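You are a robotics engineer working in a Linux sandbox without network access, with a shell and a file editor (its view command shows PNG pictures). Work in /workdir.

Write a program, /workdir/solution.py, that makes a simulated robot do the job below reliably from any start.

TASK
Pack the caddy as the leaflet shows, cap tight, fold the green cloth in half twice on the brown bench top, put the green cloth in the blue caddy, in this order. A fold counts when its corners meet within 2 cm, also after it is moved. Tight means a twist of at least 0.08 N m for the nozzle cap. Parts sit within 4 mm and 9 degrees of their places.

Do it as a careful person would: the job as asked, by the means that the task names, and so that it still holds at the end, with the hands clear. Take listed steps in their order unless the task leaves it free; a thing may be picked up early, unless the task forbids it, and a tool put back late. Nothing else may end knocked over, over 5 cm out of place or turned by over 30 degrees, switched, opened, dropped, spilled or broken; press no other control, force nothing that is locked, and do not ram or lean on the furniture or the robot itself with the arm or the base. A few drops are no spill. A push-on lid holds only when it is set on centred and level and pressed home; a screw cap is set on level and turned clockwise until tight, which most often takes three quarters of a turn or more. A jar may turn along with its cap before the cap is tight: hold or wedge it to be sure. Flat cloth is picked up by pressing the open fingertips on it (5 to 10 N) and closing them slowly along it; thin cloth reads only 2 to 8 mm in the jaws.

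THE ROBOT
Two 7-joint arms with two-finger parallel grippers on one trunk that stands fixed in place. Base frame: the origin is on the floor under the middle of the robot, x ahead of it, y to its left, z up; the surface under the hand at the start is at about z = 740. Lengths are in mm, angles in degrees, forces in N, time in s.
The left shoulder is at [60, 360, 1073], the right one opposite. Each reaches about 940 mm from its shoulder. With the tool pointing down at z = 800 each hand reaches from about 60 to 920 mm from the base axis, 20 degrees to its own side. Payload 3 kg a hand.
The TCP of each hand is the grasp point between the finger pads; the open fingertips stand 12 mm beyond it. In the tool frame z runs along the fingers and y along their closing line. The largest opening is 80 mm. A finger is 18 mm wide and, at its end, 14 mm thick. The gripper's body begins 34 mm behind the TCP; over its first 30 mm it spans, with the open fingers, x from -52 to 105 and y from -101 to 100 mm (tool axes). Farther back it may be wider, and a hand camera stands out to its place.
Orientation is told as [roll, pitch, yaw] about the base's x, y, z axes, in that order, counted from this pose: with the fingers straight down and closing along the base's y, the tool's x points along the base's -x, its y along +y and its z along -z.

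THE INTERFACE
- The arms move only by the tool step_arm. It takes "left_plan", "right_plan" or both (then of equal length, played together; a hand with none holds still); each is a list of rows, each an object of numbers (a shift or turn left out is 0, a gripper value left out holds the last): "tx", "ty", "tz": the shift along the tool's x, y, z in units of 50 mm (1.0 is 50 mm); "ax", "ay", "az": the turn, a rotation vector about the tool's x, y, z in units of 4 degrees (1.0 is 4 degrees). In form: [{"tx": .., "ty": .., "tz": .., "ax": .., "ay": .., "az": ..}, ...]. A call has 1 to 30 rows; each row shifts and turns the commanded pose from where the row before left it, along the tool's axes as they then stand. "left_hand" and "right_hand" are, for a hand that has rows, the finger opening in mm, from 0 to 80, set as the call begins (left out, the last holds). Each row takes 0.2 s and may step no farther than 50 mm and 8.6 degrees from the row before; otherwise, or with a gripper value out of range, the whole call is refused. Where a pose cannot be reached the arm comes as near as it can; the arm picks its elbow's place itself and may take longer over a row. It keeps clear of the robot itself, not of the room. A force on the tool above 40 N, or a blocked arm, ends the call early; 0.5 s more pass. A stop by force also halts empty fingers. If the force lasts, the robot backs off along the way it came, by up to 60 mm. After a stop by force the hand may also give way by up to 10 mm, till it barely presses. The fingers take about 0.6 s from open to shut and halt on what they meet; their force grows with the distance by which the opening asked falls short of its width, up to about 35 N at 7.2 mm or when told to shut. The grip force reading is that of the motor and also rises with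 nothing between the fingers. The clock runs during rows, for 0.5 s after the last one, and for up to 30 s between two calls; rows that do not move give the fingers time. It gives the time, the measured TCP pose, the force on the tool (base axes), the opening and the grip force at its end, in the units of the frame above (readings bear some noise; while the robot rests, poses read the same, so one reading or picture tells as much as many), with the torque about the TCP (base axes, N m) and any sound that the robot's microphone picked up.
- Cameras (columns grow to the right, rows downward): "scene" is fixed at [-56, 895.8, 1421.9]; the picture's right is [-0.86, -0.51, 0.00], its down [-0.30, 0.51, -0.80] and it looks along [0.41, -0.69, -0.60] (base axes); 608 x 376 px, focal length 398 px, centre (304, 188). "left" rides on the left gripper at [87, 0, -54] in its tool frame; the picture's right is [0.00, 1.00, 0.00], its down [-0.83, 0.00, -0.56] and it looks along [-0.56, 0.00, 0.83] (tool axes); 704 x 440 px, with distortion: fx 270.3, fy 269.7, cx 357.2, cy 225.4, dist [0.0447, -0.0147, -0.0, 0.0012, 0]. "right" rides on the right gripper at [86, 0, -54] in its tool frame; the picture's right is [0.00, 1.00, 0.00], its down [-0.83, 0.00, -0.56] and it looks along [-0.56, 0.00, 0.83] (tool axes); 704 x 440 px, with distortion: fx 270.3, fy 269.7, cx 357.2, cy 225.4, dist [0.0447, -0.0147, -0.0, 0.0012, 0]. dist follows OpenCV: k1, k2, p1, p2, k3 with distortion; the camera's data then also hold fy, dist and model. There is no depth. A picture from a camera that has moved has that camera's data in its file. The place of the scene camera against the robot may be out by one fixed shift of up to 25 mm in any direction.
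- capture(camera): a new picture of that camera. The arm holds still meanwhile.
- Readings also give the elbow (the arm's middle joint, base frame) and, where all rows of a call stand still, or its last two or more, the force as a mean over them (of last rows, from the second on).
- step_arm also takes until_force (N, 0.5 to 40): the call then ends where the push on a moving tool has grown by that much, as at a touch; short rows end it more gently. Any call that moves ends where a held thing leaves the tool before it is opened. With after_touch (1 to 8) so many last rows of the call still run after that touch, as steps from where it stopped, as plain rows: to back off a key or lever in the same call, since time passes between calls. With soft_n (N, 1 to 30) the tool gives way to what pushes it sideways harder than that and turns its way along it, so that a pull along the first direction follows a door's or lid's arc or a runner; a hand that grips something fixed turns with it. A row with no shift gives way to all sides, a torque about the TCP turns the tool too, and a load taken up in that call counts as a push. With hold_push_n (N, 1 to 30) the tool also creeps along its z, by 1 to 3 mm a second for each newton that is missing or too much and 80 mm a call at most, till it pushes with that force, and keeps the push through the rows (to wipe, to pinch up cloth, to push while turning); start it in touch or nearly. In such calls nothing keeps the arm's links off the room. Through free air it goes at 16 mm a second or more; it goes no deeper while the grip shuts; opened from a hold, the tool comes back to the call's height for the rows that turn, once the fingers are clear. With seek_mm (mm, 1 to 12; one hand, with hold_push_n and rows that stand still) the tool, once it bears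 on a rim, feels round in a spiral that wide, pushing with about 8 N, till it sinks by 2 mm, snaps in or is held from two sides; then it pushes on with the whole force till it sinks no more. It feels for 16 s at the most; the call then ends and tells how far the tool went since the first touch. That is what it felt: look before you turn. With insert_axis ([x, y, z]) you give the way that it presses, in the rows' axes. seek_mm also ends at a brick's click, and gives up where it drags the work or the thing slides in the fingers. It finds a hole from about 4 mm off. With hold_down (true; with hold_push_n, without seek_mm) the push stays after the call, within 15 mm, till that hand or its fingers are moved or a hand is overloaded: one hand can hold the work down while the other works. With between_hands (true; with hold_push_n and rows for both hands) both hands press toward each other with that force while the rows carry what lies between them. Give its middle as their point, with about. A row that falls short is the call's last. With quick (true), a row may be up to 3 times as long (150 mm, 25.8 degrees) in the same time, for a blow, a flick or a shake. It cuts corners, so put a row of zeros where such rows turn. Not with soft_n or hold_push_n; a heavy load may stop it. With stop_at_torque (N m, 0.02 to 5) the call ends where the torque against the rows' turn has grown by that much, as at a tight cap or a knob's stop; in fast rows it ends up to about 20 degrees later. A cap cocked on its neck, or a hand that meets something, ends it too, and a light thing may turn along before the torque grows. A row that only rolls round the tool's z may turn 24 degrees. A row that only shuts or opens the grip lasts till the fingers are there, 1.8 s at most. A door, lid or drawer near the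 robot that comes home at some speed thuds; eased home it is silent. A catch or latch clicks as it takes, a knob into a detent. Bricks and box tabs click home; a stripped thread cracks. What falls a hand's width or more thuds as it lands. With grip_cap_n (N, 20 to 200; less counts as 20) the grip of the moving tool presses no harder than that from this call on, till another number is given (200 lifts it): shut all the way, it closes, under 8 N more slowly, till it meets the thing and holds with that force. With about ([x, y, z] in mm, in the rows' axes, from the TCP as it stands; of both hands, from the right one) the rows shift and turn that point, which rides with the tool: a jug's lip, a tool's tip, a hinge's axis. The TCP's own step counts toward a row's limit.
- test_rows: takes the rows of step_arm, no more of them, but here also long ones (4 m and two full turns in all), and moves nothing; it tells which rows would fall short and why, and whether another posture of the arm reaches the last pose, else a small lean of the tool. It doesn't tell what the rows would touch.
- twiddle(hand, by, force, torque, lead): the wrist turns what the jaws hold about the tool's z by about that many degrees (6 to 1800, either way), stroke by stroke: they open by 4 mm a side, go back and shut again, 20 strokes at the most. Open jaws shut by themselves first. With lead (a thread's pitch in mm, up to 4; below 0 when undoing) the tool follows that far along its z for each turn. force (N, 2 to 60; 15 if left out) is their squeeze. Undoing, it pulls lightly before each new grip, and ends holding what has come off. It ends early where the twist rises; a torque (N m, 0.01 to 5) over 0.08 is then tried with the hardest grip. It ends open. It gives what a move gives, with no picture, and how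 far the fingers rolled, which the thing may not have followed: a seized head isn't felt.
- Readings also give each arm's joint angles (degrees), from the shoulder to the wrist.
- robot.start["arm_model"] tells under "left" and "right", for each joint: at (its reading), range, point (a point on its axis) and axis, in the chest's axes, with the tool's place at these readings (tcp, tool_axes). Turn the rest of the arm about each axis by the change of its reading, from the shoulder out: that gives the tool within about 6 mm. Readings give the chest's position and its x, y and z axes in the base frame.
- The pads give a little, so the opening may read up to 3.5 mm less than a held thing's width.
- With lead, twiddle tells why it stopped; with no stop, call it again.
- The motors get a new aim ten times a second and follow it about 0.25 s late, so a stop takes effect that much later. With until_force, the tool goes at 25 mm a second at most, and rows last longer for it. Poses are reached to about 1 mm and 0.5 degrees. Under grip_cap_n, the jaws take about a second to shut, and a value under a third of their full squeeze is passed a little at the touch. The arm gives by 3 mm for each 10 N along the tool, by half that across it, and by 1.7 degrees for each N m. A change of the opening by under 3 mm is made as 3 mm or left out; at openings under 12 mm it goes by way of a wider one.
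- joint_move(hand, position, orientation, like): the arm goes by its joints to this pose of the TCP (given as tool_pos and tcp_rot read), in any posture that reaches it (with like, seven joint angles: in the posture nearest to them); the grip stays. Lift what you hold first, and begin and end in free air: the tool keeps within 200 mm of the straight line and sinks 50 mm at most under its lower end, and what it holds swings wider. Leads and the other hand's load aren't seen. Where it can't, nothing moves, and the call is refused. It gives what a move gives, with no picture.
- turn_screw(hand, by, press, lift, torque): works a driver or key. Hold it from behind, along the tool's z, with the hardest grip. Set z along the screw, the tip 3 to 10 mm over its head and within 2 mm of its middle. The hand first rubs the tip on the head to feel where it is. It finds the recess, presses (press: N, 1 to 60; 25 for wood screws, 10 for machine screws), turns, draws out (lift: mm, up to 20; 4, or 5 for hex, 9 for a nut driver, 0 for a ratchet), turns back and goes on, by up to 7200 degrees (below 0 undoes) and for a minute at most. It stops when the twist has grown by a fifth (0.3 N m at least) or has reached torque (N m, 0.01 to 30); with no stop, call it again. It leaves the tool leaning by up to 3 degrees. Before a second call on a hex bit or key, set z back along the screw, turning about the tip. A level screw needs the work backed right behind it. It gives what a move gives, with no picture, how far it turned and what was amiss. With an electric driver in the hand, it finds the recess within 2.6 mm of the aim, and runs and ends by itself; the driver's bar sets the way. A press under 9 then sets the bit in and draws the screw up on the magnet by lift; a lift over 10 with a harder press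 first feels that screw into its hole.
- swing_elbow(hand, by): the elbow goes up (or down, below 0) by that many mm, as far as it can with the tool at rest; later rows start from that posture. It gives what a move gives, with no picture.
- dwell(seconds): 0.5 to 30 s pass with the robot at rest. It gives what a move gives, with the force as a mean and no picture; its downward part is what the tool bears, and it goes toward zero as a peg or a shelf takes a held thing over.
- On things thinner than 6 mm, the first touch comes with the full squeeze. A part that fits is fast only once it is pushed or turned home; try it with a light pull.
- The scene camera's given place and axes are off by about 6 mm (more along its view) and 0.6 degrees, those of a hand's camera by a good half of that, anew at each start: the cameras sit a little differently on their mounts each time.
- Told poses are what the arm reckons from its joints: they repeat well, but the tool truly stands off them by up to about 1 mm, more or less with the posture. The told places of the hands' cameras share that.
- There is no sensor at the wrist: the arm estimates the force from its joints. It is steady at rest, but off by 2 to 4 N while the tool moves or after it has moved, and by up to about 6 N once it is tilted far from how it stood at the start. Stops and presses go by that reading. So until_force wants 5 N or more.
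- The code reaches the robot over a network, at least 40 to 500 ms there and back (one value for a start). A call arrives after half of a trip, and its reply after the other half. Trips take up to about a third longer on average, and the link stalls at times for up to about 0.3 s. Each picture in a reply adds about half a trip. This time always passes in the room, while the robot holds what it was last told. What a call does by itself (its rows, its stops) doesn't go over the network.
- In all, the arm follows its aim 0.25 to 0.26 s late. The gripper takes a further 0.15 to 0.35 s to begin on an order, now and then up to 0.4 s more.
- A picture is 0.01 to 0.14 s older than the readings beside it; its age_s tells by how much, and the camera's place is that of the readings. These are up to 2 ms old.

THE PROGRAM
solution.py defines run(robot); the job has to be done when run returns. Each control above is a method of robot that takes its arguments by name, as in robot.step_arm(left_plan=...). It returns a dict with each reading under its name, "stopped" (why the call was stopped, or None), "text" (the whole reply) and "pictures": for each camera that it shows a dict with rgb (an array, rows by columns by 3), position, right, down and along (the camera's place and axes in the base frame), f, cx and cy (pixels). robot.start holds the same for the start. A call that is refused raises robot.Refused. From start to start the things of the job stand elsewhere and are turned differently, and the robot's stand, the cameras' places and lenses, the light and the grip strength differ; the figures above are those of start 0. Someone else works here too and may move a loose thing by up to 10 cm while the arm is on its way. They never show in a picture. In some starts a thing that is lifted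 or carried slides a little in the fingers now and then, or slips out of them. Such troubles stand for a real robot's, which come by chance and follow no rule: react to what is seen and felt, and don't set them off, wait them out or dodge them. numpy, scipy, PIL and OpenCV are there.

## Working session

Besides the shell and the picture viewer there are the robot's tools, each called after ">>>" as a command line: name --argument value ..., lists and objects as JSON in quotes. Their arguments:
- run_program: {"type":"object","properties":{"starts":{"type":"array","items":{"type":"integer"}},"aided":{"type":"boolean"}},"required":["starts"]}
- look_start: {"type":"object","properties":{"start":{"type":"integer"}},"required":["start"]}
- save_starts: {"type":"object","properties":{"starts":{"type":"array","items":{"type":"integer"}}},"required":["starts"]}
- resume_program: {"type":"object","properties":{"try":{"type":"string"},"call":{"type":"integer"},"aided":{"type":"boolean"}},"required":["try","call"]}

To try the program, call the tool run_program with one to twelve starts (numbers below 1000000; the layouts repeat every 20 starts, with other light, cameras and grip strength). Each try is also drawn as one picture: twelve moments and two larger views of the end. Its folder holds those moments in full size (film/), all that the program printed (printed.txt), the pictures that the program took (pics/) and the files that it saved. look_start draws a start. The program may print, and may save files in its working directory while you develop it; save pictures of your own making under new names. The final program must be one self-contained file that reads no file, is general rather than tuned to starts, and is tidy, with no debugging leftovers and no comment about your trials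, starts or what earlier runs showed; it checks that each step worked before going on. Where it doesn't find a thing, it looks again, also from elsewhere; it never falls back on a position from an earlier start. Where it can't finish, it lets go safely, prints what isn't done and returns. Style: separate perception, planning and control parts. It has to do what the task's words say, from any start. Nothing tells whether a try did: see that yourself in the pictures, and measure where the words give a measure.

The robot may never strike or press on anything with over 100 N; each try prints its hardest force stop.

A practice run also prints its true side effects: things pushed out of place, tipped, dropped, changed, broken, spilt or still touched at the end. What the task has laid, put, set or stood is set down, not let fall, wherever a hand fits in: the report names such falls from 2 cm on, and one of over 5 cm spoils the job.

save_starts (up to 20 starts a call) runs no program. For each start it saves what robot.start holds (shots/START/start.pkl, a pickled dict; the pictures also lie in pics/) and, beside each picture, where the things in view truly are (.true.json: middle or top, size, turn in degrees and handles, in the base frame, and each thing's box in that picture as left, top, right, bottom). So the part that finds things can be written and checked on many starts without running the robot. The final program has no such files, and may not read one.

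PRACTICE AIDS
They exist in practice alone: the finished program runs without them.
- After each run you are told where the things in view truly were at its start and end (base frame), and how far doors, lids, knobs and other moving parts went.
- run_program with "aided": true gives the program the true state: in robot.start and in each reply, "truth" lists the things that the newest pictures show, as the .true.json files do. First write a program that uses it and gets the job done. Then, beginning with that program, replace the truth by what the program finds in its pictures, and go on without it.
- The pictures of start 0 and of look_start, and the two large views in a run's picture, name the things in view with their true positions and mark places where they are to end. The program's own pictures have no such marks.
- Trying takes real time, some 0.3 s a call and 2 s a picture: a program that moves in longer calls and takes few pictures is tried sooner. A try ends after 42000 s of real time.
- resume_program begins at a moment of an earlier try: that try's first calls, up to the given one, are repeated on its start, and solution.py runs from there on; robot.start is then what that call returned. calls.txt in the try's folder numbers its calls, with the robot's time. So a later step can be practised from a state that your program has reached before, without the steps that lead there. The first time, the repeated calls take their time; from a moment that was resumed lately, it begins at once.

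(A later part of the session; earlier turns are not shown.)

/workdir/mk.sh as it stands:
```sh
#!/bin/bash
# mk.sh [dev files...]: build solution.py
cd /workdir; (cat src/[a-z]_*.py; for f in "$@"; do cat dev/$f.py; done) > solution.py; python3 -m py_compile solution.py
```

```bash
cd /workdir; cat src/f_packing.py src/e_control.py src/z_run.py
```

```text
# ======================================================================================
# The job: packing
# ======================================================================================

HAND = "right"
TIGHT = 0.14
OVERVIEWS = ((500, -150), (400, -50), (620, -250), (550, 50), (450, -350))
SURVEY = (((-110, -170, 320), 0, (-50, -170, 20)), ((-20, 20, 320), -45, (60, -120, 20)),
          ((170, -170, 330), 90, (170, -170, 20)), ((20, -380, 300), 80, (50, -200, 20)))
SECOND_SURVEY = (((-80, 120, 340), 0, (0, 120, 0)), ((150, 60, 340), 45, (200, 100, 0)),
                 ((-60, -330, 320), 0, (30, -330, 0)), ((200, -330, 330), 90, (230, -280, 0)))
SPOTS = ((0, 0), (55, 0), (-55, 0), (0, 45), (0, -45))
CORNER_SPOTS = ((85, 70), (-85, 70), (0, 75), (85, 0), (-85, 0))
SOCKET_DEPTH = INSERT_TOP - FLOOR
PECKS = [(0, 0)] + sorted(itertools.product(np.arange(-4, 5) * 1.6, (0, 1.4, -1.4)), key=lambda p: np.hypot(p[0], 3 * p[1]))


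class Packer:
    """Puts the parts into the caddy in the leaflet's order, and screws the cap tight."""

    def __init__(self, body, scene):
        self.body, self.scene = body, scene
        self.held, self.tight, self.failed = None, False, []

    def undone(self):
        return [name for name in PARTS if not self.scene.seated(name) or (name == "cap" and not self.tight)]

    def overview(self):
        for x, y in OVERVIEWS:
            view = self.body.look_from(HAND, vec(x, y, 1230), 0, vec(x - 70, y, BENCH))
            caddy, quality = find_caddy(view)
            if quality > 0.6:
                return view, caddy
        raise Trouble("the caddy is not to be seen")

    def survey(self):
        """Looks at the caddy and the bench beside it from several sides, and finds what stands there."""
        body, scene = self.body, self.scene
        body.grip([HAND], 80, rest=0)
        view, caddy = self.overview()
        views = [view]
        for stations in (SURVEY, SECOND_SURVEY):
            views += [body.look_from(HAND, caddy.p + eye, yaw, caddy.p + target) for eye, yaw, target in stations]
            mount, seen, quality = calibrate(views, caddy, scene.bodies("caddy", "leaflet"))
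            if quality < 0.45:
                raise Trouble("the caddy is not where it was")
            body.mounts[HAND], scene.poses["caddy"] = mount, seen
            finder = Finder(scene, [view.mounted(body.mounts[HAND]) for view in views])
            finder.fixture("rack")
            missing = [name for name in ("leaflet", *PARTS)
                       if not (finder.part if name in PARTS else finder.fixture)(name)]
            if not missing:
                scene.clutter = finder.clutter()
                self.tight &= scene.seated("cap")
                return
        raise Trouble(f"the {missing[0]} is not to be seen")

    def planner(self, name, *without):
        body, obstacles = self.body, Obstacles(self.scene.clouds(name, *without), self.scene.poses["caddy"])
        return PartPlanner(body.arms[HAND], body.joints(HAND), body.aim[HAND], obstacles, PARTS[name], self.failed)

    def spots(self, offsets):
        return [self.scene.poses["caddy"] @ (COMPARTMENT + (x, y, 0)) for x, y in offsets]

    def sight(self, name, frame):
        """The part's frame as the hand's camera sees it now; it must be about where it was."""
        scene, part = self.scene, PARTS[name]
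        scene.poses[name], view = frame, self.body.look(HAND)
        seen, quality = best_fit(scene.refit(name, view, reaches=reaches) for reaches in ((4, 3, 2), (10, 6, 3, 2)))
        if quality < 0.5:
            others = [scene.refit(name, view, shift, (8, 5, 3, 2)) for shift in grid((-10, 11), (-10, 11), 5)]
            seen, quality = best_fit([(seen, quality)] + [(pose, merit - 0.1) for pose, merit in others])
        if quality < 0.35 or norm(seen @ part.middle - frame @ part.middle) > 12:
            raise Trouble(f"the {name} is not where it was")
        scene.poses[name] = seen
        return seen

    def take(self, name, transfers):
        """Picks the part up by the best transfer that the arm enters, and gives that transfer."""
        body = self.body
        if not transfers:
            raise Trouble(f"the hand finds no way to take the {name}")
        transfer = transfers[body.enter_any(HAND, [transfer.route for transfer in transfers])]
        grasp, pick = transfer.grasp, transfer.pick
        body.go(HAND, *way_in(pick.tool)[:2], opening=pick.opening, length=30)
        frame = self.sight(name, pick.frame)
        self.failed.append(pick.tool)
        touched = body.go(HAND, (frame @ grasp.pose).back(35), length=6, until_force=12)
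        if not touched:
            frame = self.sight(name, frame)
            tool = body.exactly(HAND, frame @ grasp.pose)
            touched = body.go(HAND, tool.back(28), tool, length=6, until_force=12)
        if touched:
            raise Trouble(f"the hand met something on its way to the {name}")
        body.grip([HAND], 0, rest=3)
        if not grasp.width - 6 < body.opening(HAND) < grasp.width + 3:
            body.grip([HAND], pick.opening)
            raise Trouble(f"the fingers did not close on the {name}")
        del self.scene.poses[name]
        self.held = name, pick._replace(frame=frame), grasp
        body.go(HAND, tool + UP * 30, length=8)
        body.go(HAND, aloft(tool, load_of(PARTS[name], grasp)), length=25)
        self.failed.pop()
        return transfer

    def watch_grasp(self, earlier):
        """Sees how the held part sits in the fingers; gives the picture and the grasp."""
        view, (name, origin, grasp) = self.body.look(HAND), self.held
        if self.body.opening(HAND) < grasp.width / 2:
            raise Slipped(f"the {name} has left the fingers")
        grasp = refine_grasp(view, PARTS[name], grasp, earlier)
        self.held = name, origin, grasp
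        return view.among([(PARTS[name].shape, view.tool @ grasp.pose.inverse())]), grasp

    def bring(self, place):
        """Carries the held part over a place; gives a picture from there and the grasp."""
        start, (name, _, grasp) = self.body.aim[HAND], self.held
        self.body.go(HAND, aloft(place.tool, load_of(PARTS[name], grasp)) + UP * 10, length=35)
        return self.watch_grasp(start)

    def follow_caddy(self, view):
        """Sights the caddy, if enough of it is in the picture; it must be about where it was."""
        if match_edges(view.among(self.scene.bodies("caddy")), CADDY, self.scene.poses["caddy"], 2).weights.sum() > 120:
            seen, quality = self.scene.refit("caddy", view)
            if quality < 0.45:
                raise Trouble("the caddy is not where it was")
            self.scene.shift_caddy(seen)

    def let_go(self, name, frame, opening):
        """Leaves the part in this frame and takes the hand away; gives a picture taken on the way."""
        body = self.body
        body.grip([HAND], opening)
        self.held, self.scene.poses[name], tool = None, frame, body.aim[HAND]
        if name == "cap" and self.cap_on_neck():
            # The ribbed cap can cling to a pad; rocking the open hand sheds it.
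            body.go(HAND, tool @ Pose(R=turn(Y, 28 if tool.R[2, 0] < 0.25 else -28)), tool, angle=5)
        out = way_out(tool)
        body.go(HAND, out[0], length=12)
        view = body.look(HAND)
        body.withdraw(HAND, *out[1:])
        return view

    def set_down(self, place, in_caddy=False):
        view, grasp = self.bring(place)
        if in_caddy:
            self.follow_caddy(view)
        tool = place.frame @ grasp.pose
        self.body.go(HAND, tool + UP * 30, length=25)
        self.body.go(HAND, tool + UP * 5, length=4, until_force=6)
        self.body.go(HAND, tool + UP * -1, length=1.5, until_force=6)
        self.let_go(self.held[0], place.frame, place.opening)

    def set_aside(self, name, transfers):
        self.set_down(self.take(name, transfers).place, in_caddy=True)

    def aim_at(self, name, place, height):
        """Holds the part at this height over its seat, and gives its frame and the tool's pose at the seat."""
        twin = self.scene.seat(name).inverse() @ place.frame
        view, grasp = self.bring(place)
        self.follow_caddy(view)
        self.body.go(HAND, self.scene.seat(name) @ twin @ grasp.pose + UP * height, length=25)
        view, grasp = self.watch_grasp(view.tool)
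        self.follow_caddy(view)
        return self.scene.seat(name) @ twin, self.scene.seat(name) @ twin @ grasp.pose

    def push_in(self, tool, depth):
        """Lowers the held part into a hole of this depth; where it meets the rim, it feels for the hole."""
        body = self.body
        body.go(HAND, body.exactly(HAND, tool + UP * (depth + 5)), length=8)
        centre, closing = body.exactly(HAND, tool), tool.R[:, 1]
        for k, (across, along) in enumerate(PECKS):
            aim = centre + np.cross(closing, UP) * across + closing * along
            if k:
                body.go(HAND, body.aim[HAND].at_height(aim.p[2] + depth + 4), aim + UP * (depth + 4), length=6)
            touched = body.go(HAND, aim + UP * (depth + 3), aim + UP * (depth - 8), length=1.5, until_force=6)
            if touched and k == 0:
                body.call("step_arm", [HAND], **{HAND + "_plan": [{}] * 3}, hold_push_n=8, seek_mm=4,
                          insert_axis=(tool.R.T @ -UP).tolist())
                aim = body.aim[HAND].at_height(aim.p[2])
            if body.pose(HAND).p[2] - tool.p[2] < depth - 6:
                if body.pose(HAND).p[2] - tool.p[2] > 1.5:
                    body.go(HAND, aim + UP * 0.3, length=2.5, until_force=8)
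                if body.pose(HAND).p[2] - tool.p[2] < depth - 10:
                    return
        raise Trouble(f"the {self.held[0]} does not go in")

    def insert(self, name, transfers):
        place = self.take(name, transfers).place
        frame, tool = self.aim_at(name, place, SOCKET_DEPTH + 26)
        self.push_in(tool, SOCKET_DEPTH)
        self.check_seat(name, self.let_go(name, frame, place.opening))

    def check_seat(self, name, view):
        if self.scene.refit(name, view, spread=(1, 1, 0.7, 1, 1, 2))[1] < 0.4:
            raise Trouble(f"the {name} does not show in its seat")

    def cap_on_neck(self):
        return norm(self.scene.poses["cap"].p - self.scene.seat("cap").p) < CAP_LOOSE + 4

    def set_on(self, name, transfers):
        """Sets the cap on the bottle's neck."""
        body, place, neck = self.body, self.take(name, transfers).place, BOTTLE.height - CAP_SEAT
        frame, tool = self.aim_at(name, place, neck + 15)
        body.go(HAND, body.exactly(HAND, tool + UP * (neck + 4)), length=6)
        if not body.go(HAND, body.exactly(HAND, tool + UP * -2), length=1.2, until_force=5):
            raise Trouble("the cap did not meet the bottle")
        self.check_seat(name, self.let_go(name, frame + UP * CAP_LOOSE, place.opening))

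    def tighten(self):
        """Takes the cap from above, and turns it till it is tight and down on the neck."""
        body, scene = self.body, self.scene
        tool = Pose(scene.poses["cap"].p + UP * 15, tool_axes(0))
        body.reach(HAND, hub(tool))
        body.go(HAND, tool.back(STAND_OFF), opening=44, length=30)
        cap = self.sight("cap", scene.poses["cap"])
        tool = body.exactly(HAND, tool + flat(cap.p - tool.p))
        if body.go(HAND, tool.back(35), tool, length=6, until_force=12):
            raise Trouble("the hand met something on its way to the cap")
        body.call("twiddle", [HAND], hand=HAND, by=1040, force=15, torque=TIGHT, lead=3)
        self.tight = "rose to the torque" in body.reading["text"]
        self.check_seat("cap", self.let_go("cap", scene.seat("cap"), 46))

    def boxed_in(self, name, *without):
        planner, rest = self.planner(name, *without), self.scene.poses[name]
        return not planner.picks(rest) and not planner.makeshift_picks(rest)

    def bottle_would_bar_cap(self):
        scene, bottle = self.scene, self.scene.poses["bottle"]
        scene.poses["bottle"] = scene.seat("bottle")
        barred = self.boxed_in("cap")
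        scene.poses["bottle"] = bottle
        return barred

    def make_room(self, name):
        """Sets aside a loose part that stands in the way of the hand."""
        scene, loose = self.scene, [other for other in self.undone() if other != name]
        blockers = [other for other in loose if not self.boxed_in(name, other)]
        for pair in itertools.combinations(loose, 2):
            blockers = blockers or (() if self.boxed_in(name, *pair) else pair)
        for other in blockers:
            transfers = self.planner(other).aside(scene.poses[other], self.spots(CORNER_SPOTS), scene.seat(other))
            if transfers:
                return self.set_aside(other, transfers)
        raise Trouble(f"the hand finds no way to take the {name}")

    def step(self, name):
        """Does the next thing that is needed to get the part into its seat."""
        if name == "cap" and self.cap_on_neck():
            return self.tighten()
        early = name == "bottle" and self.bottle_would_bar_cap()
        name = "cap" if early else name
        if self.boxed_in(name):
            return self.make_room(name)
        planner, rest, goal = self.planner(name), self.scene.poses[name], self.scene.seat(name)
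        transfers = [] if early else planner.direct(rest, goal)
        if not transfers or transfers[0].cost > 30:
            others = planner.aside(rest, self.spots(SPOTS), goal)
            if others and (not transfers or others[0].cost + 15 < transfers[0].cost):
                return self.set_aside(name, others)
        (self.set_on if name == "cap" else self.insert)(name, transfers)

    def recover(self, trouble):
        """Puts back what is still held, and takes the hand into free air."""
        body = self.body
        if self.held and not isinstance(trouble, Slipped) and body.opening(HAND) > 2:
            with contextlib.suppress(Trouble):
                name, origin, grasp = self.held
                body.withdraw(HAND, aloft(body.aim[HAND], load_of(PARTS[name], grasp)))
                if self.scene.freedom(name, origin.frame) is SLOTTED:
                    tool = origin.frame @ self.bring(origin)[1].pose
                    body.go(HAND, tool + UP * 50, length=25)
                    self.push_in(tool, RACK_TOP - RACK_FLOOR)
                    self.let_go(name, origin.frame, origin.opening)
                else:
                    self.set_down(origin)
        if self.held:
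            self.held = None
            body.grip([HAND], min(body.opening(HAND) + 12, 80))
        if aloft(body.aim[HAND]).p[2] > body.aim[HAND].p[2]:
            body.withdraw(HAND, *way_out(body.aim[HAND]))

    def run(self):
        """True once a survey shows every part in its seat."""
        self.body.park("left")
        for _ in range(8):
            try:
                self.survey()
                if not self.undone():
                    return True
                for _ in range(14):
                    if self.undone():
                        self.step(self.undone()[0])
            except Trouble as trouble:
                print("Packing:", trouble)
                with contextlib.suppress(Trouble):
                    self.recover(trouble)
        return False

# ======================================================================================
# Control
# ======================================================================================


class Trouble(Exception):
    """A step went wrong; it may be tried again."""


class Slipped(Trouble):
    """The held thing has left the fingers."""


class OutOfReach(Trouble):
    """The arm came only near to a pose."""


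class Body:
    """The robot's arms and cameras, driven by poses."""

    def __init__(self, robot):
        self.robot, self.reading = robot, robot.start
        self.arms = {hand: Arm(robot.start, hand) for hand in HANDS}
        self.mounts = {hand: Pose() for hand in HANDS}
        self.aim = {hand: self.pose(hand) for hand in HANDS}

    def pose(self, hand):
        angles = Rotation.from_euler("xyz", self.reading[hand + "_tcp_rot"], degrees=True)
        return Pose(self.reading[hand + "_tool_pos"], angles.as_matrix() @ TOOL_DOWN)

    def joints(self, hand):
        return np.array(self.reading[hand + "_joint angles"], float)

    def opening(self, hand):
        return self.reading[hand + "_grip_width"]

    def look(self, hand):
        picture = self.robot.capture(camera=hand)["pictures"][hand]
        return View(picture, self.mounts[hand], self.pose(hand), self.opening(hand))

    def call(self, control, hands, **arguments):
        """Uses a control that leaves the hands wherever it ends."""
        try:
            self.reading = getattr(self.robot, control)(**arguments)
        except self.robot.Refused as refusal:
            raise Trouble(f"{control} was refused: {refusal}")
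        self.aim.update({hand: self.pose(hand) for hand in hands})

    def rows(self, ways, length, angle):
        """Equally many rows for each hand, through the poses of its way."""
        here, rows = {hand: self.aim[hand] for hand in ways}, {hand: [] for hand in ways}
        for poses in zip(*ways.values()):
            count = max(len(here[hand].steps_to(pose, length, angle)) for hand, pose in zip(ways, poses))
            for hand, pose in zip(ways, poses):
                stops = [here[hand].toward(pose, k / count) for k in range(count + 1)]
                for step in (a.inverse() @ b for a, b in zip(stops, stops[1:])):
                    numbers = [*step.p / 50, *rotation_vector(step.R) / 4]
                    rows[hand].append(dict(zip(("tx", "ty", "tz", "ax", "ay", "az"), map(float, numbers))))
                here[hand] = pose
        return rows

    def move(self, ways, length=45, angle=8, opening=None, rest=0, **options):
        """Leads the hands through their ways together. True if that ended early at the touch asked for."""
        rows = {hand: plan + [{}] * rest for hand, plan in self.rows(ways, length, angle).items()}
        if opening is not None:
            options.update({hand + "_hand": float(opening) for hand in ways})
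        for first in range(0, len(next(iter(rows.values()))), 30):
            self.call("step_arm", ways, **{hand + "_plan": rows[hand][first:first + 30] for hand in ways}, **options)
            stopped = self.reading["stopped"]
            if stopped and "left the tool" in stopped:
                raise Slipped("the held thing left the fingers")
            if stopped and "until_force" in options and ("as was asked" in stopped or "its limit" in stopped):
                return True
            if stopped:
                raise Trouble(stopped)
            if "out of reach" in self.reading["text"]:
                raise OutOfReach("a pose was out of reach")
        for hand, way in ways.items():
            if "hold_push_n" not in options and norm(self.aim[hand].p - way[-1].p) < 8:
                self.aim[hand] = way[-1]
        return False

    def go(self, hand, *poses, **options):
        return self.move({hand: poses}, **options)

    def exactly(self, hand, pose):
        """The aim under which the hand, which stands a little off its aim, comes to the pose."""
        now, aim = self.pose(hand), self.aim[hand]
        return Pose(pose.p + aim.p - now.p, aim.R @ now.R.T @ pose.R)

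    def grip(self, hands, opening, rest=2, **options):
        """Sets the fingers. A jolt as they meet a thing stops the call, so it is given once more."""
        try:
            self.move({hand: [self.aim[hand]] for hand in hands}, opening=opening, rest=rest, **options)
        except Trouble:
            self.move({hand: [self.aim[hand]] for hand in hands}, opening=opening, rest=rest, **options)

    def withdraw(self, hand, *poses):
        """Goes through the poses into free air, as far as the arm can."""
        for pose in poses:
            with contextlib.suppress(OutOfReach):
                self.go(hand, pose, length=30)

    def enter(self, hand, route):
        """Takes the hand from free air to the first pose of a route, in the route's posture."""
        first = route.way[0]
        if route.by_rows:
            self.go(hand, first)
            return
        self.withdraw(hand, hub(self.aim[hand]))
        angles = Rotation.from_matrix(first.R @ TOOL_DOWN).as_euler("xyz", degrees=True)
        self.call("joint_move", [hand], hand=hand, position=first.p.tolist(), orientation=angles.tolist(),
                  like=route.joints.tolist())

    def enter_any(self, hand, routes):
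        """Enters the first of the routes that the robot takes, and gives its index."""
        for k, route in enumerate(routes[:6]):
            try:
                self.enter(hand, route if k == 0 else route._replace(by_rows=False))
                return k
            except Trouble:
                continue
        raise Trouble("the arm found no way there")

    def reach(self, hand, pose):
        """From free air to another pose in free air."""
        arm, state = self.arms[hand], (self.joints(hand), self.aim[hand])
        routes = arm.routes([[pose]], *state, by_rows_only=True)[0]
        if not routes or routes[0].cost > 3:
            routes = arm.routes([[hub(pose), pose]], *state)[0]
        if len(routes[self.enter_any(hand, routes)].way) > 1:
            self.go(hand, pose)

    def look_from(self, hand, eye, yaw, target):
        self.reach(hand, viewpoint(self.arms[hand], eye, yaw, target))
        return self.look(hand)

    def park(self, hand):
        pose = Pose(PARKING[hand], tool_axes(0))
        if len(self.aim[hand].steps_to(pose, 20, 10)) > 1:
            self.reach(hand, pose)


def run(robot):
    body, scene = Body(robot), Scene()
    packer, folder = Packer(body, scene), Folder(body, scene)
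    if not packer.run():
        print("Not done: packing the caddy (" + ", ".join(packer.undone()) + "), folding the cloth, stowing it.")
    elif not folder.run():
        print("Not done:", "folding the cloth, stowing it." if folder.folds < 2 else "stowing the cloth.")
    else:
        print("Done.")
    for hand in HANDS:
        with contextlib.suppress(Trouble):
            body.park(hand)
```

```bash
cd /workdir; ./mk.sh log xc x20 x22 && echo built
```

```text
built
```

>>> run_program --starts '[660,661,663,664,665,666,667,669,670,672,674,675]' --aided true

```text
start 660: the program ran to its end; ended at 367 s after 164 calls; force stops 0; side effects: none; picture: runs/053_start660/film.png
truly, at the start (base frame, mm): square bottle middle [741.0, -323.0, 795.0], turned -169.0 degrees; round brush middle [453.0, -270.0, 808.0], turned -90.0 degrees; flat pencil middle [407.0, -270.0, 806.0], turned -90.0 degrees; clamp pad middle [301.0, -324.0, 770.0], turned -11.0 degrees; clamp pad middle [604.0, -280.0, 770.0], turned -74.0 degrees; nozzle cap middle [601.0, -163.0, 755.0], turned -84.0 degrees; green cloth middle [484.0, 323.0, 741.0], its own corners [[299.0, 512.0, 741.0], [262.0, 192.0, 741.0], [662.0, 142.0, 741.0], [698.0, 462.0, 741.0]], 100% lying open; brown bench top top [595.0, 135.0, 740.0], turned -90.0 degrees; blue caddy top [420.0, -25.0, 746.0], turned -90.0 degrees; blue caddy middle [420.0, -60.0, 761.0], turned -90.0 degrees; tip block middle [563.0, -390.0, 760.0], turned -90.0 degrees; green rib middle [371.0, -372.0, 761.0], turned -90.0 degrees; leaflet middle [793.0, -24.0, 873.0], turned -90.0 degrees; black rib middle [366.0, -409.0, 761.0], turned -90.0 degrees; root block middle [578.0, -465.0, 757.0],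 turned -90.0 degrees; red rib middle [377.0, -446.0, 761.0], turned -90.0 degrees
truly, at the end (base frame, mm): round brush middle [453.0, -270.0, 808.0], turned -90.0 degrees; flat pencil middle [407.0, -270.0, 806.0], turned -90.0 degrees; clamp pad middle [301.0, -324.0, 770.0], turned -11.0 degrees; green cloth middle [305.0, 354.0, 742.0], its own corners [[216.0, 429.0, 739.0], [210.0, 431.0, 726.0], [216.0, 429.0, 726.0], [222.0, 427.0, 728.0]], 25% lying open; brown bench top top [595.0, 135.0, 740.0], turned -90.0 degrees; blue caddy top [420.0, -25.0, 746.0], turned -90.0 degrees; clamp screw middle [587.0, 648.0, 831.0], turned -90.0 degrees; clamp screw middle [587.0, 723.0, 831.0], turned -90.0 degrees; upright c-clamp middle [570.0, 648.0, 793.0], turned -90.0 degrees; upright c-clamp middle [570.0, 723.0, 793.0], turned -90.0 degrees; star knob middle [455.0, 680.0, 750.0], turned -90.0 degrees; star knob middle [455.0, 755.0, 750.0], turned -90.0 degrees; iron weight middle [355.0, 675.0, 770.0], turned -90.0 degrees; hold-down bar middle [495.0, 843.0, 748.0], turned -90.0 degrees; locating dowel middle [311.0, 770.0, 765.0], turned -90.0 degrees; locating dowel middle [311.0, 815.0, 765.0], turned -90.0 degrees
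Cloth: the fingers did not close on all layers of the cloth's end
Cloth: the fingers did not close on all layers of the cloth's end
Cloth: the arm found no way there
gave up

start 661: the program ran to its end; ended at 243 s after 104 calls; force stops 0; side effects: none; picture: runs/053_start661/film.png
truly, at the start (base frame, mm): square bottle middle [778.0, -301.0, 795.0], turned -111.0 degrees; round brush middle [603.0, -320.0, 808.0], turned -90.0 degrees; flat pencil middle [557.0, -320.0, 806.0], turned -90.0 degrees; clamp pad middle [699.0, -323.0, 770.0], turned 32.0 degrees; clamp pad middle [458.0, -361.0, 770.0], turned -160.0 degrees; nozzle cap middle [801.0, -199.0, 755.0], turned -70.0 degrees; green cloth middle [635.0, 307.0, 741.0], its own corners [[418.0, 459.0, 741.0], [441.0, 138.0, 741.0], [843.0, 162.0, 741.0], [820.0, 483.0, 741.0]], 100% lying open; brown bench top top [745.0, 85.0, 740.0], turned -90.0 degrees; blue caddy top [570.0, -75.0, 746.0], turned -90.0 degrees; green rib middle [521.0, -422.0, 761.0], turned -90.0 degrees; black rib middle [516.0, -459.0, 761.0], turned -90.0 degrees; red rib middle [527.0, -496.0, 761.0], turned -90.0 degrees; blue caddy middle [570.0, -110.0, 761.0], turned -90.0 degrees; blue rib middle [519.0, -533.0, 761.0], turned -90.0 degrees; tip block middle [713.0, -440.0, 760.0], turned -90.0 degrees; white rib middle [514.0, -570.0, 761.0], turned -90.0 degrees
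truly, at the end (base frame, mm): square bottle middle [778.0, -301.0, 795.0], turned -111.0 degrees; round brush middle [603.0, -320.0, 808.0], turned -90.0 degrees; flat pencil middle [557.0, -320.0, 806.0], turned -90.0 degrees; clamp pad middle [699.0, -323.0, 770.0], turned 32.0 degrees; clamp pad middle [458.0, -361.0, 770.0], turned -160.0 degrees; nozzle cap middle [801.0, -199.0, 755.0], turned -70.0 degrees; green cloth middle [572.0, -81.0, 751.0], its own corners [[480.0, -9.0, 755.0], [476.0, -6.0, 751.0], [473.0, -11.0, 749.0], [473.0, -11.0, 747.0]], 27% lying open; brown bench top top [745.0, 85.0, 740.0], turned -90.0 degrees; blue caddy top [570.0, -75.0, 746.0], turned -90.0 degrees; blue caddy middle [570.0, -110.0, 761.0], turned -90.0 degrees; iron weight middle [505.0, 625.0, 770.0], turned -90.0 degrees; star knob middle [605.0, 630.0, 750.0], turned -90.0 degrees; clamp screw middle [737.0, 673.0, 831.0], turned -90.0 degrees; clamp screw middle [737.0, 598.0, 831.0], turned -90.0 degrees; upright c-clamp middle [720.0, 673.0, 793.0], turned -90.0 degrees; upright c-clamp middle [720.0, 598.0, 793.0], turned -90.0 degrees
RESULT True 10.8

start 663: the program ran to its end; ended at 305 s after 128 calls; force stops 0; side effects: none; picture: runs/053_start663/film.png
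truly, at the start (base frame, mm): square bottle middle [709.0, -182.0, 795.0], turned 178.0 degrees; round brush middle [553.0, -320.0, 808.0], turned -90.0 degrees; flat pencil middle [507.0, -320.0, 806.0], turned -90.0 degrees; clamp pad middle [523.0, -282.0, 770.0], turned 5.0 degrees; clamp pad middle [417.0, -320.0, 775.0], turned -90.0 degrees; nozzle cap middle [757.0, -294.0, 755.0], turned -111.0 degrees; green cloth middle [595.0, 295.0, 741.0], its own corners [[363.0, 421.0, 741.0], [421.0, 105.0, 741.0], [818.0, 174.0, 741.0], [759.0, 490.0, 741.0]], 100% lying open; brown bench top top [695.0, 85.0, 740.0], turned -90.0 degrees; blue caddy top [520.0, -75.0, 746.0], turned -90.0 degrees; blue caddy middle [520.0, -110.0, 761.0], turned -90.0 degrees; green rib middle [471.0, -422.0, 761.0], turned -90.0 degrees; black rib middle [466.0, -459.0, 761.0], turned -90.0 degrees; red rib middle [476.0, -496.0, 761.0], turned -90.0 degrees; tip block middle [662.0, -441.0, 760.0], turned -90.0 degrees; blue rib middle [469.0, -533.0, 761.0], turned -90.0 degrees; clamp screw middle [687.0, 598.0, 831.0], turned -90.0 degrees
truly, at the end (base frame, mm): square bottle middle [709.0, -182.0, 795.0], turned 178.0 degrees; round brush middle [553.0, -320.0, 808.0], turned -90.0 degrees; flat pencil middle [507.0, -320.0, 806.0], turned -90.0 degrees; clamp pad middle [523.0, -282.0, 770.0], turned 5.0 degrees; clamp pad middle [417.0, -320.0, 775.0], turned -90.0 degrees; nozzle cap middle [757.0, -294.0, 755.0], turned -111.0 degrees; green cloth middle [529.0, -63.0, 751.0], its own corners [[435.0, 9.0, 753.0], [429.0, 9.0, 751.0], [425.0, 0.0, 748.0], [425.0, -1.0, 747.0]], 26% lying open; brown bench top top [695.0, 85.0, 740.0], turned -90.0 degrees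; blue caddy top [520.0, -75.0, 746.0], turned -90.0 degrees; clamp screw middle [687.0, 673.0, 831.0], turned -90.0 degrees; blue caddy middle [520.0, -110.0, 761.0], turned -90.0 degrees; clamp screw middle [687.0, 598.0, 831.0], turned -90.0 degrees; upright c-clamp middle [671.0, 673.0, 793.0], turned -90.0 degrees; upright c-clamp middle [671.0, 598.0, 793.0], turned -90.0 degrees; leaflet middle [913.0, -130.0, 873.0], turned -93.0 degrees
RESULT True 15.4

start 664: the program ran to its end; ended at 267 s after 108 calls; force stops 0; side effects: none; picture: runs/053_start664/film.png
truly, at the start (base frame, mm): square bottle middle [689.0, -250.0, 795.0], turned 81.0 degrees; round brush middle [503.0, -370.0, 808.0], turned -90.0 degrees; flat pencil middle [457.0, -370.0, 806.0], turned -90.0 degrees; clamp pad middle [427.0, -416.0, 770.0], turned -167.0 degrees; clamp pad middle [551.0, -407.0, 770.0], turned -173.0 degrees; nozzle cap middle [646.0, -338.0, 755.0], turned 26.0 degrees; green cloth middle [557.0, 244.0, 741.0], its own corners [[375.0, 436.0, 741.0], [333.0, 118.0, 741.0], [731.0, 60.0, 741.0], [774.0, 379.0, 741.0]], 100% lying open; brown bench top top [645.0, 35.0, 740.0], turned -90.0 degrees; blue caddy top [470.0, -125.0, 746.0], turned -90.0 degrees; tip block middle [613.0, -490.0, 760.0], turned -90.0 degrees; green rib middle [421.0, -472.0, 761.0], turned -90.0 degrees; black rib middle [416.0, -509.0, 761.0], turned -90.0 degrees; root block middle [628.0, -565.0, 757.0], turned -90.0 degrees; red rib middle [427.0, -546.0, 761.0], turned -90.0 degrees; blue rib middle [419.0, -583.0, 761.0], turned -90.0 degrees; hinge bracket middle [598.0, -620.0, 754.0], turned -90.0 degrees
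truly, at the end (base frame, mm): square bottle middle [689.0, -250.0, 795.0], turned 81.0 degrees; round brush middle [503.0, -370.0, 808.0], turned -90.0 degrees; flat pencil middle [457.0, -370.0, 806.0], turned -90.0 degrees; clamp pad middle [427.0, -416.0, 770.0], turned -167.0 degrees; clamp pad middle [551.0, -407.0, 770.0], turned -173.0 degrees; nozzle cap middle [646.0, -338.0, 755.0], turned 26.0 degrees; green cloth middle [472.0, -131.0, 751.0], its own corners [[371.0, -62.0, 752.0], [369.0, -61.0, 750.0], [375.0, -64.0, 748.0], [379.0, -62.0, 747.0]], 27% lying open; brown bench top top [645.0, 35.0, 740.0], turned -90.0 degrees; blue caddy top [470.0, -125.0, 746.0], turned -90.0 degrees; clamp screw middle [637.0, 623.0, 831.0], turned -90.0 degrees; blue caddy middle [470.0, -160.0, 761.0], turned -90.0 degrees; clamp screw middle [637.0, 548.0, 831.0], turned -90.0 degrees; upright c-clamp middle [620.0, 623.0, 793.0], turned -90.0 degrees; star knob middle [505.0, 655.0, 750.0], turned -90.0 degrees; hold-down bar middle [545.0, 743.0, 748.0], turned -90.0 degrees; star knob middle [505.0, 580.0, 750.0], turned -90.0 degrees
RESULT True 10.5

start 665: the program ran to its end; ended at 257 s after 95 calls; force stops 0; side effects: none; picture: runs/053_start665/film.png
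truly, at the start (base frame, mm): square bottle middle [686.0, -365.0, 795.0], turned -167.0 degrees; round brush middle [553.0, -370.0, 808.0], turned -90.0 degrees; flat pencil middle [507.0, -370.0, 806.0], turned -90.0 degrees; clamp pad middle [735.0, -253.0, 770.0], turned 56.0 degrees; clamp pad middle [360.0, -320.0, 770.0], turned -119.0 degrees; nozzle cap middle [609.0, -365.0, 755.0], turned -21.0 degrees; green cloth middle [602.0, 249.0, 741.0], its own corners [[359.0, 354.0, 741.0], [446.0, 45.0, 741.0], [835.0, 148.0, 741.0], [748.0, 458.0, 741.0]], 100% lying open; brown bench top top [695.0, 35.0, 740.0], turned -90.0 degrees; blue caddy top [520.0, -125.0, 746.0], turned -90.0 degrees; blue caddy middle [520.0, -160.0, 761.0], turned -90.0 degrees; green rib middle [471.0, -472.0, 761.0], turned -90.0 degrees; black rib middle [466.0, -509.0, 761.0], turned -90.0 degrees; tip block middle [663.0, -490.0, 760.0], turned -90.0 degrees; red rib middle [477.0, -546.0, 761.0], turned -90.0 degrees; blue rib middle [469.0, -583.0, 761.0], turned -90.0 degrees; root block middle [678.0, -565.0, 757.0], turned -90.0 degrees
truly, at the end (base frame, mm): square bottle middle [686.0, -365.0, 795.0], turned -167.0 degrees; round brush middle [553.0, -370.0, 808.0], turned -90.0 degrees; flat pencil middle [507.0, -370.0, 806.0], turned -90.0 degrees; clamp pad middle [735.0, -253.0, 770.0], turned 56.0 degrees; clamp pad middle [360.0, -320.0, 770.0], turned -119.0 degrees; nozzle cap middle [609.0, -365.0, 755.0], turned -21.0 degrees; green cloth middle [518.0, -123.0, 750.0], its own corners [[423.0, -51.0, 753.0], [420.0, -52.0, 751.0], [421.0, -49.0, 748.0], [425.0, -46.0, 747.0]], 26% lying open; brown bench top top [695.0, 35.0, 740.0], turned -90.0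 degrees; blue caddy top [520.0, -125.0, 746.0], turned -90.0 degrees; blue caddy middle [520.0, -160.0, 761.0], turned -90.0 degrees; locating dowel middle [411.0, 670.0, 765.0], turned -90.0 degrees; locating dowel middle [411.0, 715.0, 765.0], turned -90.0 degrees; clamp screw middle [687.0, 623.0, 831.0], turned -90.0 degrees; star knob middle [555.0, 655.0, 750.0], turned -90.0 degrees; iron weight middle [455.0, 575.0, 770.0], turned -90.0 degrees; clamp screw middle [687.0, 548.0, 831.0], turned -90.0 degrees
RESULT True 8.8

start 666: the program ran to its end; ended at 390 s after 164 calls; force stops 0; side effects: none; picture: runs/053_start666/film.png
truly, at the start (base frame, mm): square bottle middle [671.0, -266.0, 795.0], turned 62.0 degrees; round brush middle [553.0, -270.0, 808.0], turned -90.0 degrees; flat pencil middle [507.0, -270.0, 806.0], turned -90.0 degrees; clamp pad middle [760.0, -288.0, 770.0], turned -23.0 degrees; clamp pad middle [562.0, -349.0, 746.0], turned 22.0 degrees; nozzle cap middle [749.0, -201.0, 755.0], turned -135.0 degrees; green cloth middle [571.0, 364.0, 741.0], its own corners [[386.0, 553.0, 741.0], [349.0, 234.0, 741.0], [748.0, 183.0, 741.0], [785.0, 502.0, 741.0]], 100% lying open; brown bench top top [695.0, 135.0, 740.0], turned -90.0 degrees; blue caddy top [520.0, -25.0, 746.0], turned -90.0 degrees; blue caddy middle [520.0, -60.0, 761.0], turned -90.0 degrees; green rib middle [471.0, -372.0, 761.0], turned -90.0 degrees; black rib middle [466.0, -409.0, 761.0], turned -90.0 degrees; tip block middle [663.0, -390.0, 760.0], turned -90.0 degrees; red rib middle [477.0, -446.0, 761.0], turned -90.0 degrees; blue rib middle [469.0, -483.0, 761.0], turned -90.0 degrees; root block middle [678.0, -465.0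, 757.0], turned -90.0 degrees
truly, at the end (base frame, mm): square bottle middle [671.0, -266.0, 795.0], turned 62.0 degrees; round brush middle [553.0, -270.0, 808.0], turned -90.0 degrees; flat pencil middle [507.0, -270.0, 806.0], turned -90.0 degrees; clamp pad middle [760.0, -288.0, 770.0], turned -23.0 degrees; clamp pad middle [562.0, -349.0, 746.0], turned 22.0 degrees; nozzle cap middle [749.0, -201.0, 755.0], turned -135.0 degrees; green cloth middle [523.0, -13.0, 751.0], its own corners [[429.0, 59.0, 752.0], [422.0, 57.0, 751.0], [417.0, 51.0, 749.0], [417.0, 48.0, 747.0]], 27% lying open; brown bench top top [695.0, 135.0, 740.0], turned -90.0 degrees; blue caddy top [520.0, -25.0, 746.0], turned -90.0 degrees; iron weight middle [455.0, 675.0, 770.0], turned -90.0 degrees; clamp screw middle [687.0, 648.0, 831.0], turned -90.0 degrees; clamp screw middle [687.0, 723.0, 831.0], turned -90.0 degrees; blue caddy middle [520.0, -60.0, 761.0], turned -90.0 degrees; upright c-clamp middle [670.0, 648.0, 793.0], turned -90.0 degrees; upright c-clamp middle [670.0, 723.0, 793.0], turned -90.0 degrees; green rib middle [471.0, -372.0, 761.0], turned -90.0 degrees
Cloth: the arms find no way to fold the cloth
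RESULT True 17.0

start 667: the program ran to its end; ended at 299 s after 108 calls; force stops 0; side effects: none; picture: runs/053_start667/film.png
truly, at the start (base frame, mm): square bottle middle [681.0, -424.0, 795.0], turned -179.0 degrees; round brush middle [503.0, -420.0, 808.0], turned -90.0 degrees; flat pencil middle [457.0, -420.0, 806.0], turned -90.0 degrees; clamp pad middle [312.0, -386.0, 770.0], turned -76.0 degrees; clamp pad middle [664.0, -269.0, 770.0], turned 138.0 degrees; nozzle cap middle [662.0, -332.0, 755.0], turned -161.0 degrees; green cloth middle [566.0, 160.0, 741.0], its own corners [[352.0, 316.0, 741.0], [369.0, -5.0, 741.0], [771.0, 11.0, 741.0], [755.0, 332.0, 741.0]], 100% lying open; brown bench top top [645.0, -15.0, 740.0], turned -90.0 degrees; blue caddy top [470.0, -175.0, 746.0], turned -90.0 degrees; blue caddy middle [470.0, -210.0, 761.0], turned -90.0 degrees; green rib middle [421.0, -522.0, 761.0], turned -90.0 degrees; black rib middle [416.0, -559.0, 761.0], turned -90.0 degrees; red rib middle [427.0, -596.0, 761.0], turned -90.0 degrees; tip block middle [613.0, -540.0, 760.0], turned -90.0 degrees; blue rib middle [419.0, -633.0, 761.0], turned -90.0 degrees; white rib middle [414.0, -670.0, 761.0], turned -90.0 degrees
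truly, at the end (base frame, mm): square bottle middle [681.0, -424.0, 795.0], turned -179.0 degrees; round brush middle [503.0, -420.0, 808.0], turned -90.0 degrees; flat pencil middle [457.0, -420.0, 806.0], turned -90.0 degrees; clamp pad middle [312.0, -386.0, 770.0], turned -76.0 degrees; clamp pad middle [664.0, -269.0, 770.0], turned 138.0 degrees; nozzle cap middle [662.0, -332.0, 755.0], turned -161.0 degrees; green cloth middle [475.0, -169.0, 751.0], its own corners [[370.0, -124.0, 753.0], [367.0, -121.0, 749.0], [372.0, -101.0, 749.0], [374.0, -100.0, 747.0]], 28% lying open; brown bench top top [645.0, -15.0, 740.0], turned -90.0 degrees; blue caddy top [470.0, -175.0, 746.0], turned -90.0 degrees; blue caddy middle [470.0, -210.0, 761.0], turned -90.0 degrees; star knob middle [505.0, 605.0, 750.0], turned -90.0 degrees; upright c-clamp middle [620.0, 573.0, 793.0], turned -90.0 degrees; hold-down bar middle [545.0, 693.0, 748.0], turned -90.0 degrees; star knob middle [505.0, 530.0, 750.0], turned -90.0 degrees; iron weight middle [405.0, 525.0, 770.0], turned -90.0 degrees; long door block middle [361.0, 765.0, 746.0], turned -90.0 degrees
RESULT True 25.1

start 669: the program ran to its end; ended at 255 s after 98 calls; force stops 0; side effects: none; picture: runs/053_start669/film.png
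truly, at the start (base frame, mm): square bottle middle [748.0, -346.0, 795.0], turned 155.0 degrees; round brush middle [553.0, -420.0, 808.0], turned -90.0 degrees; flat pencil middle [507.0, -420.0, 806.0], turned -90.0 degrees; clamp pad middle [674.0, -438.0, 770.0], turned 41.0 degrees; clamp pad middle [361.0, -397.0, 770.0], turned 22.0 degrees; nozzle cap middle [616.0, -399.0, 755.0], turned -90.0 degrees; green cloth middle [574.0, 139.0, 741.0], its own corners [[383.0, 322.0, 741.0], [356.0, 2.0, 741.0], [757.0, -37.0, 741.0], [784.0, 284.0, 741.0]], 100% lying open; brown bench top top [695.0, -15.0, 740.0], turned -90.0 degrees; blue caddy top [520.0, -175.0, 746.0], turned -90.0 degrees; white rib middle [464.0, -670.0, 761.0], turned -90.0 degrees; yellow rib middle [474.0, -707.0, 761.0], turned -90.0 degrees; blue rib middle [469.0, -633.0, 761.0], turned -90.0 degrees; red rib middle [477.0, -596.0, 761.0], turned -90.0 degrees; black rib middle [466.0, -559.0, 761.0], turned -90.0 degrees; green rib middle [471.0, -522.0, 761.0], turned -90.0 degrees; main spar middle [395.0, -950.0, 758.0], turned -90.0 degrees
truly, at the end (base frame, mm): square bottle middle [748.0, -346.0, 795.0], turned 155.0 degrees; round brush middle [553.0, -420.0, 808.0], turned -90.0 degrees; flat pencil middle [507.0, -420.0, 806.0], turned -90.0 degrees; clamp pad middle [674.0, -438.0, 770.0], turned 41.0 degrees; clamp pad middle [361.0, -397.0, 770.0], turned 22.0 degrees; nozzle cap middle [616.0, -399.0, 755.0], turned -90.0 degrees; green cloth middle [526.0, -179.0, 751.0], its own corners [[432.0, -118.0, 757.0], [425.0, -113.0, 755.0], [427.0, -103.0, 748.0], [429.0, -102.0, 747.0]], 27% lying open; brown bench top top [695.0, -15.0, 740.0], turned -90.0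 degrees; blue caddy top [520.0, -175.0, 746.0], turned -90.0 degrees; blue caddy middle [520.0, -210.0, 761.0], turned -90.0 degrees; iron weight middle [455.0, 525.0, 770.0], turned -90.0 degrees; green rib middle [471.0, -522.0, 761.0], turned -90.0 degrees
RESULT True 19.1

start 670: the program ran to its end; ended at 241 s after 93 calls; force stops 0; side effects: none; picture: runs/053_start670/film.png
truly, at the start (base frame, mm): square bottle middle [793.0, -409.0, 795.0], turned -164.0 degrees; round brush middle [603.0, -420.0, 808.0], turned -90.0 degrees; flat pencil middle [557.0, -420.0, 806.0], turned -90.0 degrees; clamp pad middle [431.0, -381.0, 770.0], turned 11.0 degrees; clamp pad middle [415.0, -442.0, 770.0], turned -144.0 degrees; nozzle cap middle [712.0, -468.0, 755.0], turned 66.0 degrees; green cloth middle [608.0, 156.0, 741.0], its own corners [[399.0, 318.0, 741.0], [406.0, -4.0, 741.0], [809.0, 1.0, 741.0], [801.0, 322.0, 741.0]], 100% lying open; brown bench top top [745.0, -15.0, 740.0], turned -90.0 degrees; blue caddy top [570.0, -175.0, 746.0], turned -90.0 degrees; blue caddy middle [570.0, -210.0, 761.0], turned -90.0 degrees; green rib middle [521.0, -522.0, 761.0], turned -90.0 degrees; black rib middle [516.0, -559.0, 761.0], turned -90.0 degrees; red rib middle [527.0, -596.0, 761.0], turned -90.0 degrees; blue rib middle [519.0, -633.0, 761.0], turned -90.0 degrees; tip block middle [713.0, -540.0, 760.0], turned -90.0 degrees; clamp screw middle [737.0, 498.0, 831.0], turned -90.0 degrees
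truly, at the end (base frame, mm): square bottle middle [793.0, -409.0, 795.0], turned -164.0 degrees; round brush middle [603.0, -420.0, 808.0], turned -90.0 degrees; flat pencil middle [557.0, -420.0, 806.0], turned -90.0 degrees; clamp pad middle [431.0, -381.0, 770.0], turned 11.0 degrees; clamp pad middle [415.0, -442.0, 770.0], turned -144.0 degrees; nozzle cap middle [712.0, -468.0, 755.0], turned 66.0 degrees; green cloth middle [564.0, -180.0, 751.0], its own corners [[473.0, -100.0, 752.0], [470.0, -99.0, 750.0], [469.0, -107.0, 749.0], [471.0, -108.0, 747.0]], 26% lying open; brown bench top top [745.0, -15.0, 740.0], turned -90.0 degrees; blue caddy top [570.0, -175.0, 746.0], turned -90.0 degrees; blue caddy middle [570.0, -210.0, 761.0], turned -90.0 degrees; long door block middle [461.0, 765.0, 746.0], turned -90.0 degrees; hold-down bar middle [645.0, 693.0, 748.0], turned -90.0 degrees; upright c-clamp middle [720.0, 573.0, 793.0], turned -90.0 degrees; bearer middle [461.0, 910.0, 750.0], turned 0.0 degrees; upright c-clamp middle [720.0, 498.0, 793.0], turned -90.0 degrees; green rib middle [521.0, -522.0, 761.0], turned -90.0 degrees
RESULT True 9.6

start 672: the program ran to its end; ended at 252 s after 103 calls; force stops 0; side effects: none; picture: runs/053_start672/film.png
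truly, at the start (base frame, mm): square bottle middle [652.0, -299.0, 795.0], turned 121.0 degrees; round brush middle [503.0, -320.0, 808.0], turned -90.0 degrees; flat pencil middle [457.0, -320.0, 806.0], turned -90.0 degrees; clamp pad middle [412.0, -320.0, 775.0], turned -90.0 degrees; clamp pad middle [367.0, -320.0, 775.0], turned -90.0 degrees; nozzle cap middle [657.0, -206.0, 755.0], turned -156.0 degrees; green cloth middle [537.0, 325.0, 741.0], its own corners [[354.0, 515.0, 741.0], [314.0, 196.0, 741.0], [713.0, 142.0, 741.0], [752.0, 461.0, 741.0]], 100% lying open; brown bench top top [645.0, 85.0, 740.0], turned -90.0 degrees; blue caddy top [470.0, -75.0, 746.0], turned -90.0 degrees; blue caddy middle [470.0, -110.0, 761.0], turned -90.0 degrees; green rib middle [421.0, -422.0, 761.0], turned -90.0 degrees; black rib middle [416.0, -459.0, 761.0], turned -90.0 degrees; tip block middle [612.0, -441.0, 760.0], turned -90.0 degrees; red rib middle [426.0, -496.0, 761.0], turned -90.0 degrees; blue rib middle [419.0, -533.0, 761.0], turned -90.0 degrees; root block middle [628.0, -515.0, 757.0], turned -90.0 degrees
truly, at the end (base frame, mm): square bottle middle [652.0, -299.0, 795.0], turned 121.0 degrees; round brush middle [503.0, -320.0, 808.0], turned -90.0 degrees; flat pencil middle [457.0, -320.0, 806.0], turned -90.0 degrees; clamp pad middle [412.0, -320.0, 775.0], turned -90.0 degrees; clamp pad middle [367.0, -320.0, 775.0], turned -90.0 degrees; nozzle cap middle [657.0, -206.0, 755.0], turned -156.0 degrees; green cloth middle [476.0, -75.0, 751.0], its own corners [[382.0, 0.0, 752.0], [379.0, 1.0, 751.0], [383.0, 6.0, 749.0], [389.0, 6.0, 747.0]], 26% lying open; brown bench top top [645.0, 85.0, 740.0], turned -90.0 degrees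; blue caddy top [470.0, -75.0, 746.0], turned -90.0 degrees; star knob middle [505.0, 705.0, 750.0], turned -90.0 degrees; blue caddy middle [470.0, -110.0, 761.0], turned -90.0 degrees; star knob middle [505.0, 630.0, 750.0], turned -90.0 degrees; iron weight middle [405.0, 625.0, 770.0], turned -90.0 degrees; locating dowel middle [361.0, 720.0, 765.0], turned -90.0 degrees; locating dowel middle [361.0, 765.0, 765.0], turned -90.0 degrees; hold-down bar middle [545.0, 793.0, 748.0], turned -90.0 degrees
RESULT True 11.9

start 674: the program ran to its end; ended at 273 s after 109 calls; force stops 0; side effects: none; picture: runs/053_start674/film.png
truly, at the start (base frame, mm): square bottle middle [821.0, -323.0, 795.0], turned -71.0 degrees; round brush middle [653.0, -370.0, 808.0], turned -90.0 degrees; flat pencil middle [607.0, -370.0, 806.0], turned -90.0 degrees; clamp pad middle [641.0, -409.0, 770.0], turned 3.0 degrees; clamp pad middle [469.0, -349.0, 770.0], turned 117.0 degrees; nozzle cap middle [748.0, -378.0, 755.0], turned -21.0 degrees; green cloth middle [668.0, 198.0, 741.0], its own corners [[478.0, 382.0, 741.0], [449.0, 62.0, 741.0], [850.0, 21.0, 741.0], [879.0, 342.0, 741.0]], 100% lying open; brown bench top top [795.0, 35.0, 740.0], turned -90.0 degrees; blue caddy top [620.0, -125.0, 746.0], turned -90.0 degrees; green rib middle [571.0, -472.0, 761.0], turned -90.0 degrees; blue caddy middle [620.0, -160.0, 761.0], turned -90.0 degrees; black rib middle [566.0, -509.0, 761.0], turned -90.0 degrees; red rib middle [576.0, -546.0, 761.0], turned -90.0 degrees; blue rib middle [569.0, -583.0, 761.0], turned -90.0 degrees; tip block middle [762.0, -491.0, 760.0], turned -90.0 degrees; white rib middle [564.0, -620.0, 761.0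], turned -90.0 degrees
truly, at the end (base frame, mm): square bottle middle [821.0, -323.0, 795.0], turned -71.0 degrees; round brush middle [653.0, -370.0, 808.0], turned -90.0 degrees; flat pencil middle [607.0, -370.0, 806.0], turned -90.0 degrees; clamp pad middle [641.0, -409.0, 770.0], turned 3.0 degrees; clamp pad middle [469.0, -349.0, 770.0], turned 117.0 degrees; nozzle cap middle [748.0, -378.0, 755.0], turned -21.0 degrees; green cloth middle [622.0, -127.0, 751.0], its own corners [[529.0, -59.0, 753.0], [524.0, -59.0, 750.0], [521.0, -52.0, 748.0], [523.0, -50.0, 747.0]], 27% lying open; brown bench top top [795.0, 35.0, 740.0], turned -90.0 degrees; blue caddy top [620.0, -125.0, 746.0], turned -90.0 degrees; blue caddy middle [620.0, -160.0, 761.0], turned -90.0 degrees; iron weight middle [555.0, 575.0, 770.0], turned -90.0 degrees; star knob middle [655.0, 655.0, 750.0], turned -90.0 degrees; star knob middle [655.0, 580.0, 750.0], turned -90.0 degrees; clamp screw middle [787.0, 623.0, 831.0], turned -90.0 degrees; hold-down bar middle [695.0, 743.0, 748.0], turned -90.0 degrees; upright c-clamp middle [771.0, 623.0, 793.0], turned -90.0 degrees
RESULT True 12.4

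start 675: the program ran to its end; ended at 287 s after 108 calls; force stops 0; side effects: none; picture: runs/053_start675/film.png
truly, at the start (base frame, mm): square bottle middle [729.0, -273.0, 795.0], turned 113.0 degrees; round brush middle [603.0, -270.0, 808.0], turned -90.0 degrees; flat pencil middle [557.0, -270.0, 806.0], turned -90.0 degrees; clamp pad middle [422.0, -254.0, 770.0], turned -122.0 degrees; clamp pad middle [461.0, -320.0, 770.0], turned -52.0 degrees; nozzle cap middle [793.0, -132.0, 755.0], turned 25.0 degrees; green cloth middle [622.0, 318.0, 741.0], its own corners [[439.0, 509.0, 741.0], [398.0, 190.0, 741.0], [797.0, 135.0, 741.0], [838.0, 454.0, 741.0]], 100% lying open; brown bench top top [745.0, 135.0, 740.0], turned -90.0 degrees; blue caddy top [570.0, -25.0, 746.0], turned -90.0 degrees; tip block middle [713.0, -390.0, 760.0], turned -90.0 degrees; blue caddy middle [570.0, -60.0, 761.0], turned -90.0 degrees; green rib middle [521.0, -372.0, 761.0], turned -90.0 degrees; black rib middle [516.0, -409.0, 761.0], turned -90.0 degrees; root block middle [728.0, -465.0, 757.0], turned -90.0 degrees; red rib middle [527.0, -446.0, 761.0], turned -90.0 degrees; blue rib middle [519.0, -483.0, 761.0], turned -90.0 degrees
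truly, at the end (base frame, mm): square bottle middle [729.0, -273.0, 795.0], turned 113.0 degrees; round brush middle [603.0, -270.0, 808.0], turned -90.0 degrees; flat pencil middle [557.0, -270.0, 806.0], turned -90.0 degrees; clamp pad middle [422.0, -254.0, 770.0], turned -122.0 degrees; clamp pad middle [461.0, -320.0, 770.0], turned -52.0 degrees; green cloth middle [525.0, -61.0, 771.0], its own corners [[456.0, -59.0, 749.0], [448.0, -64.0, 747.0], [451.0, -97.0, 747.0], [517.0, -99.0, 747.0]], 14% lying open; brown bench top top [745.0, 135.0, 740.0], turned -90.0 degrees; blue caddy top [570.0, -25.0, 746.0], turned -90.0 degrees; blue caddy middle [570.0, -60.0, 761.0], turned -90.0 degrees; iron weight middle [505.0, 675.0, 770.0], turned -90.0 degrees; star knob middle [605.0, 680.0, 750.0], turned -90.0 degrees; star knob middle [605.0, 755.0, 750.0], turned -90.0 degrees; clamp screw middle [737.0, 648.0, 831.0], turned -90.0 degrees; clamp screw middle [737.0, 723.0, 831.0], turned -90.0 degrees; upright c-clamp middle [720.0, 648.0, 793.0], turned -90.0 degrees; upright c-clamp middle [720.0, 723.0, 793.0], turned -90.0 degrees
RESULT False 77.4
```

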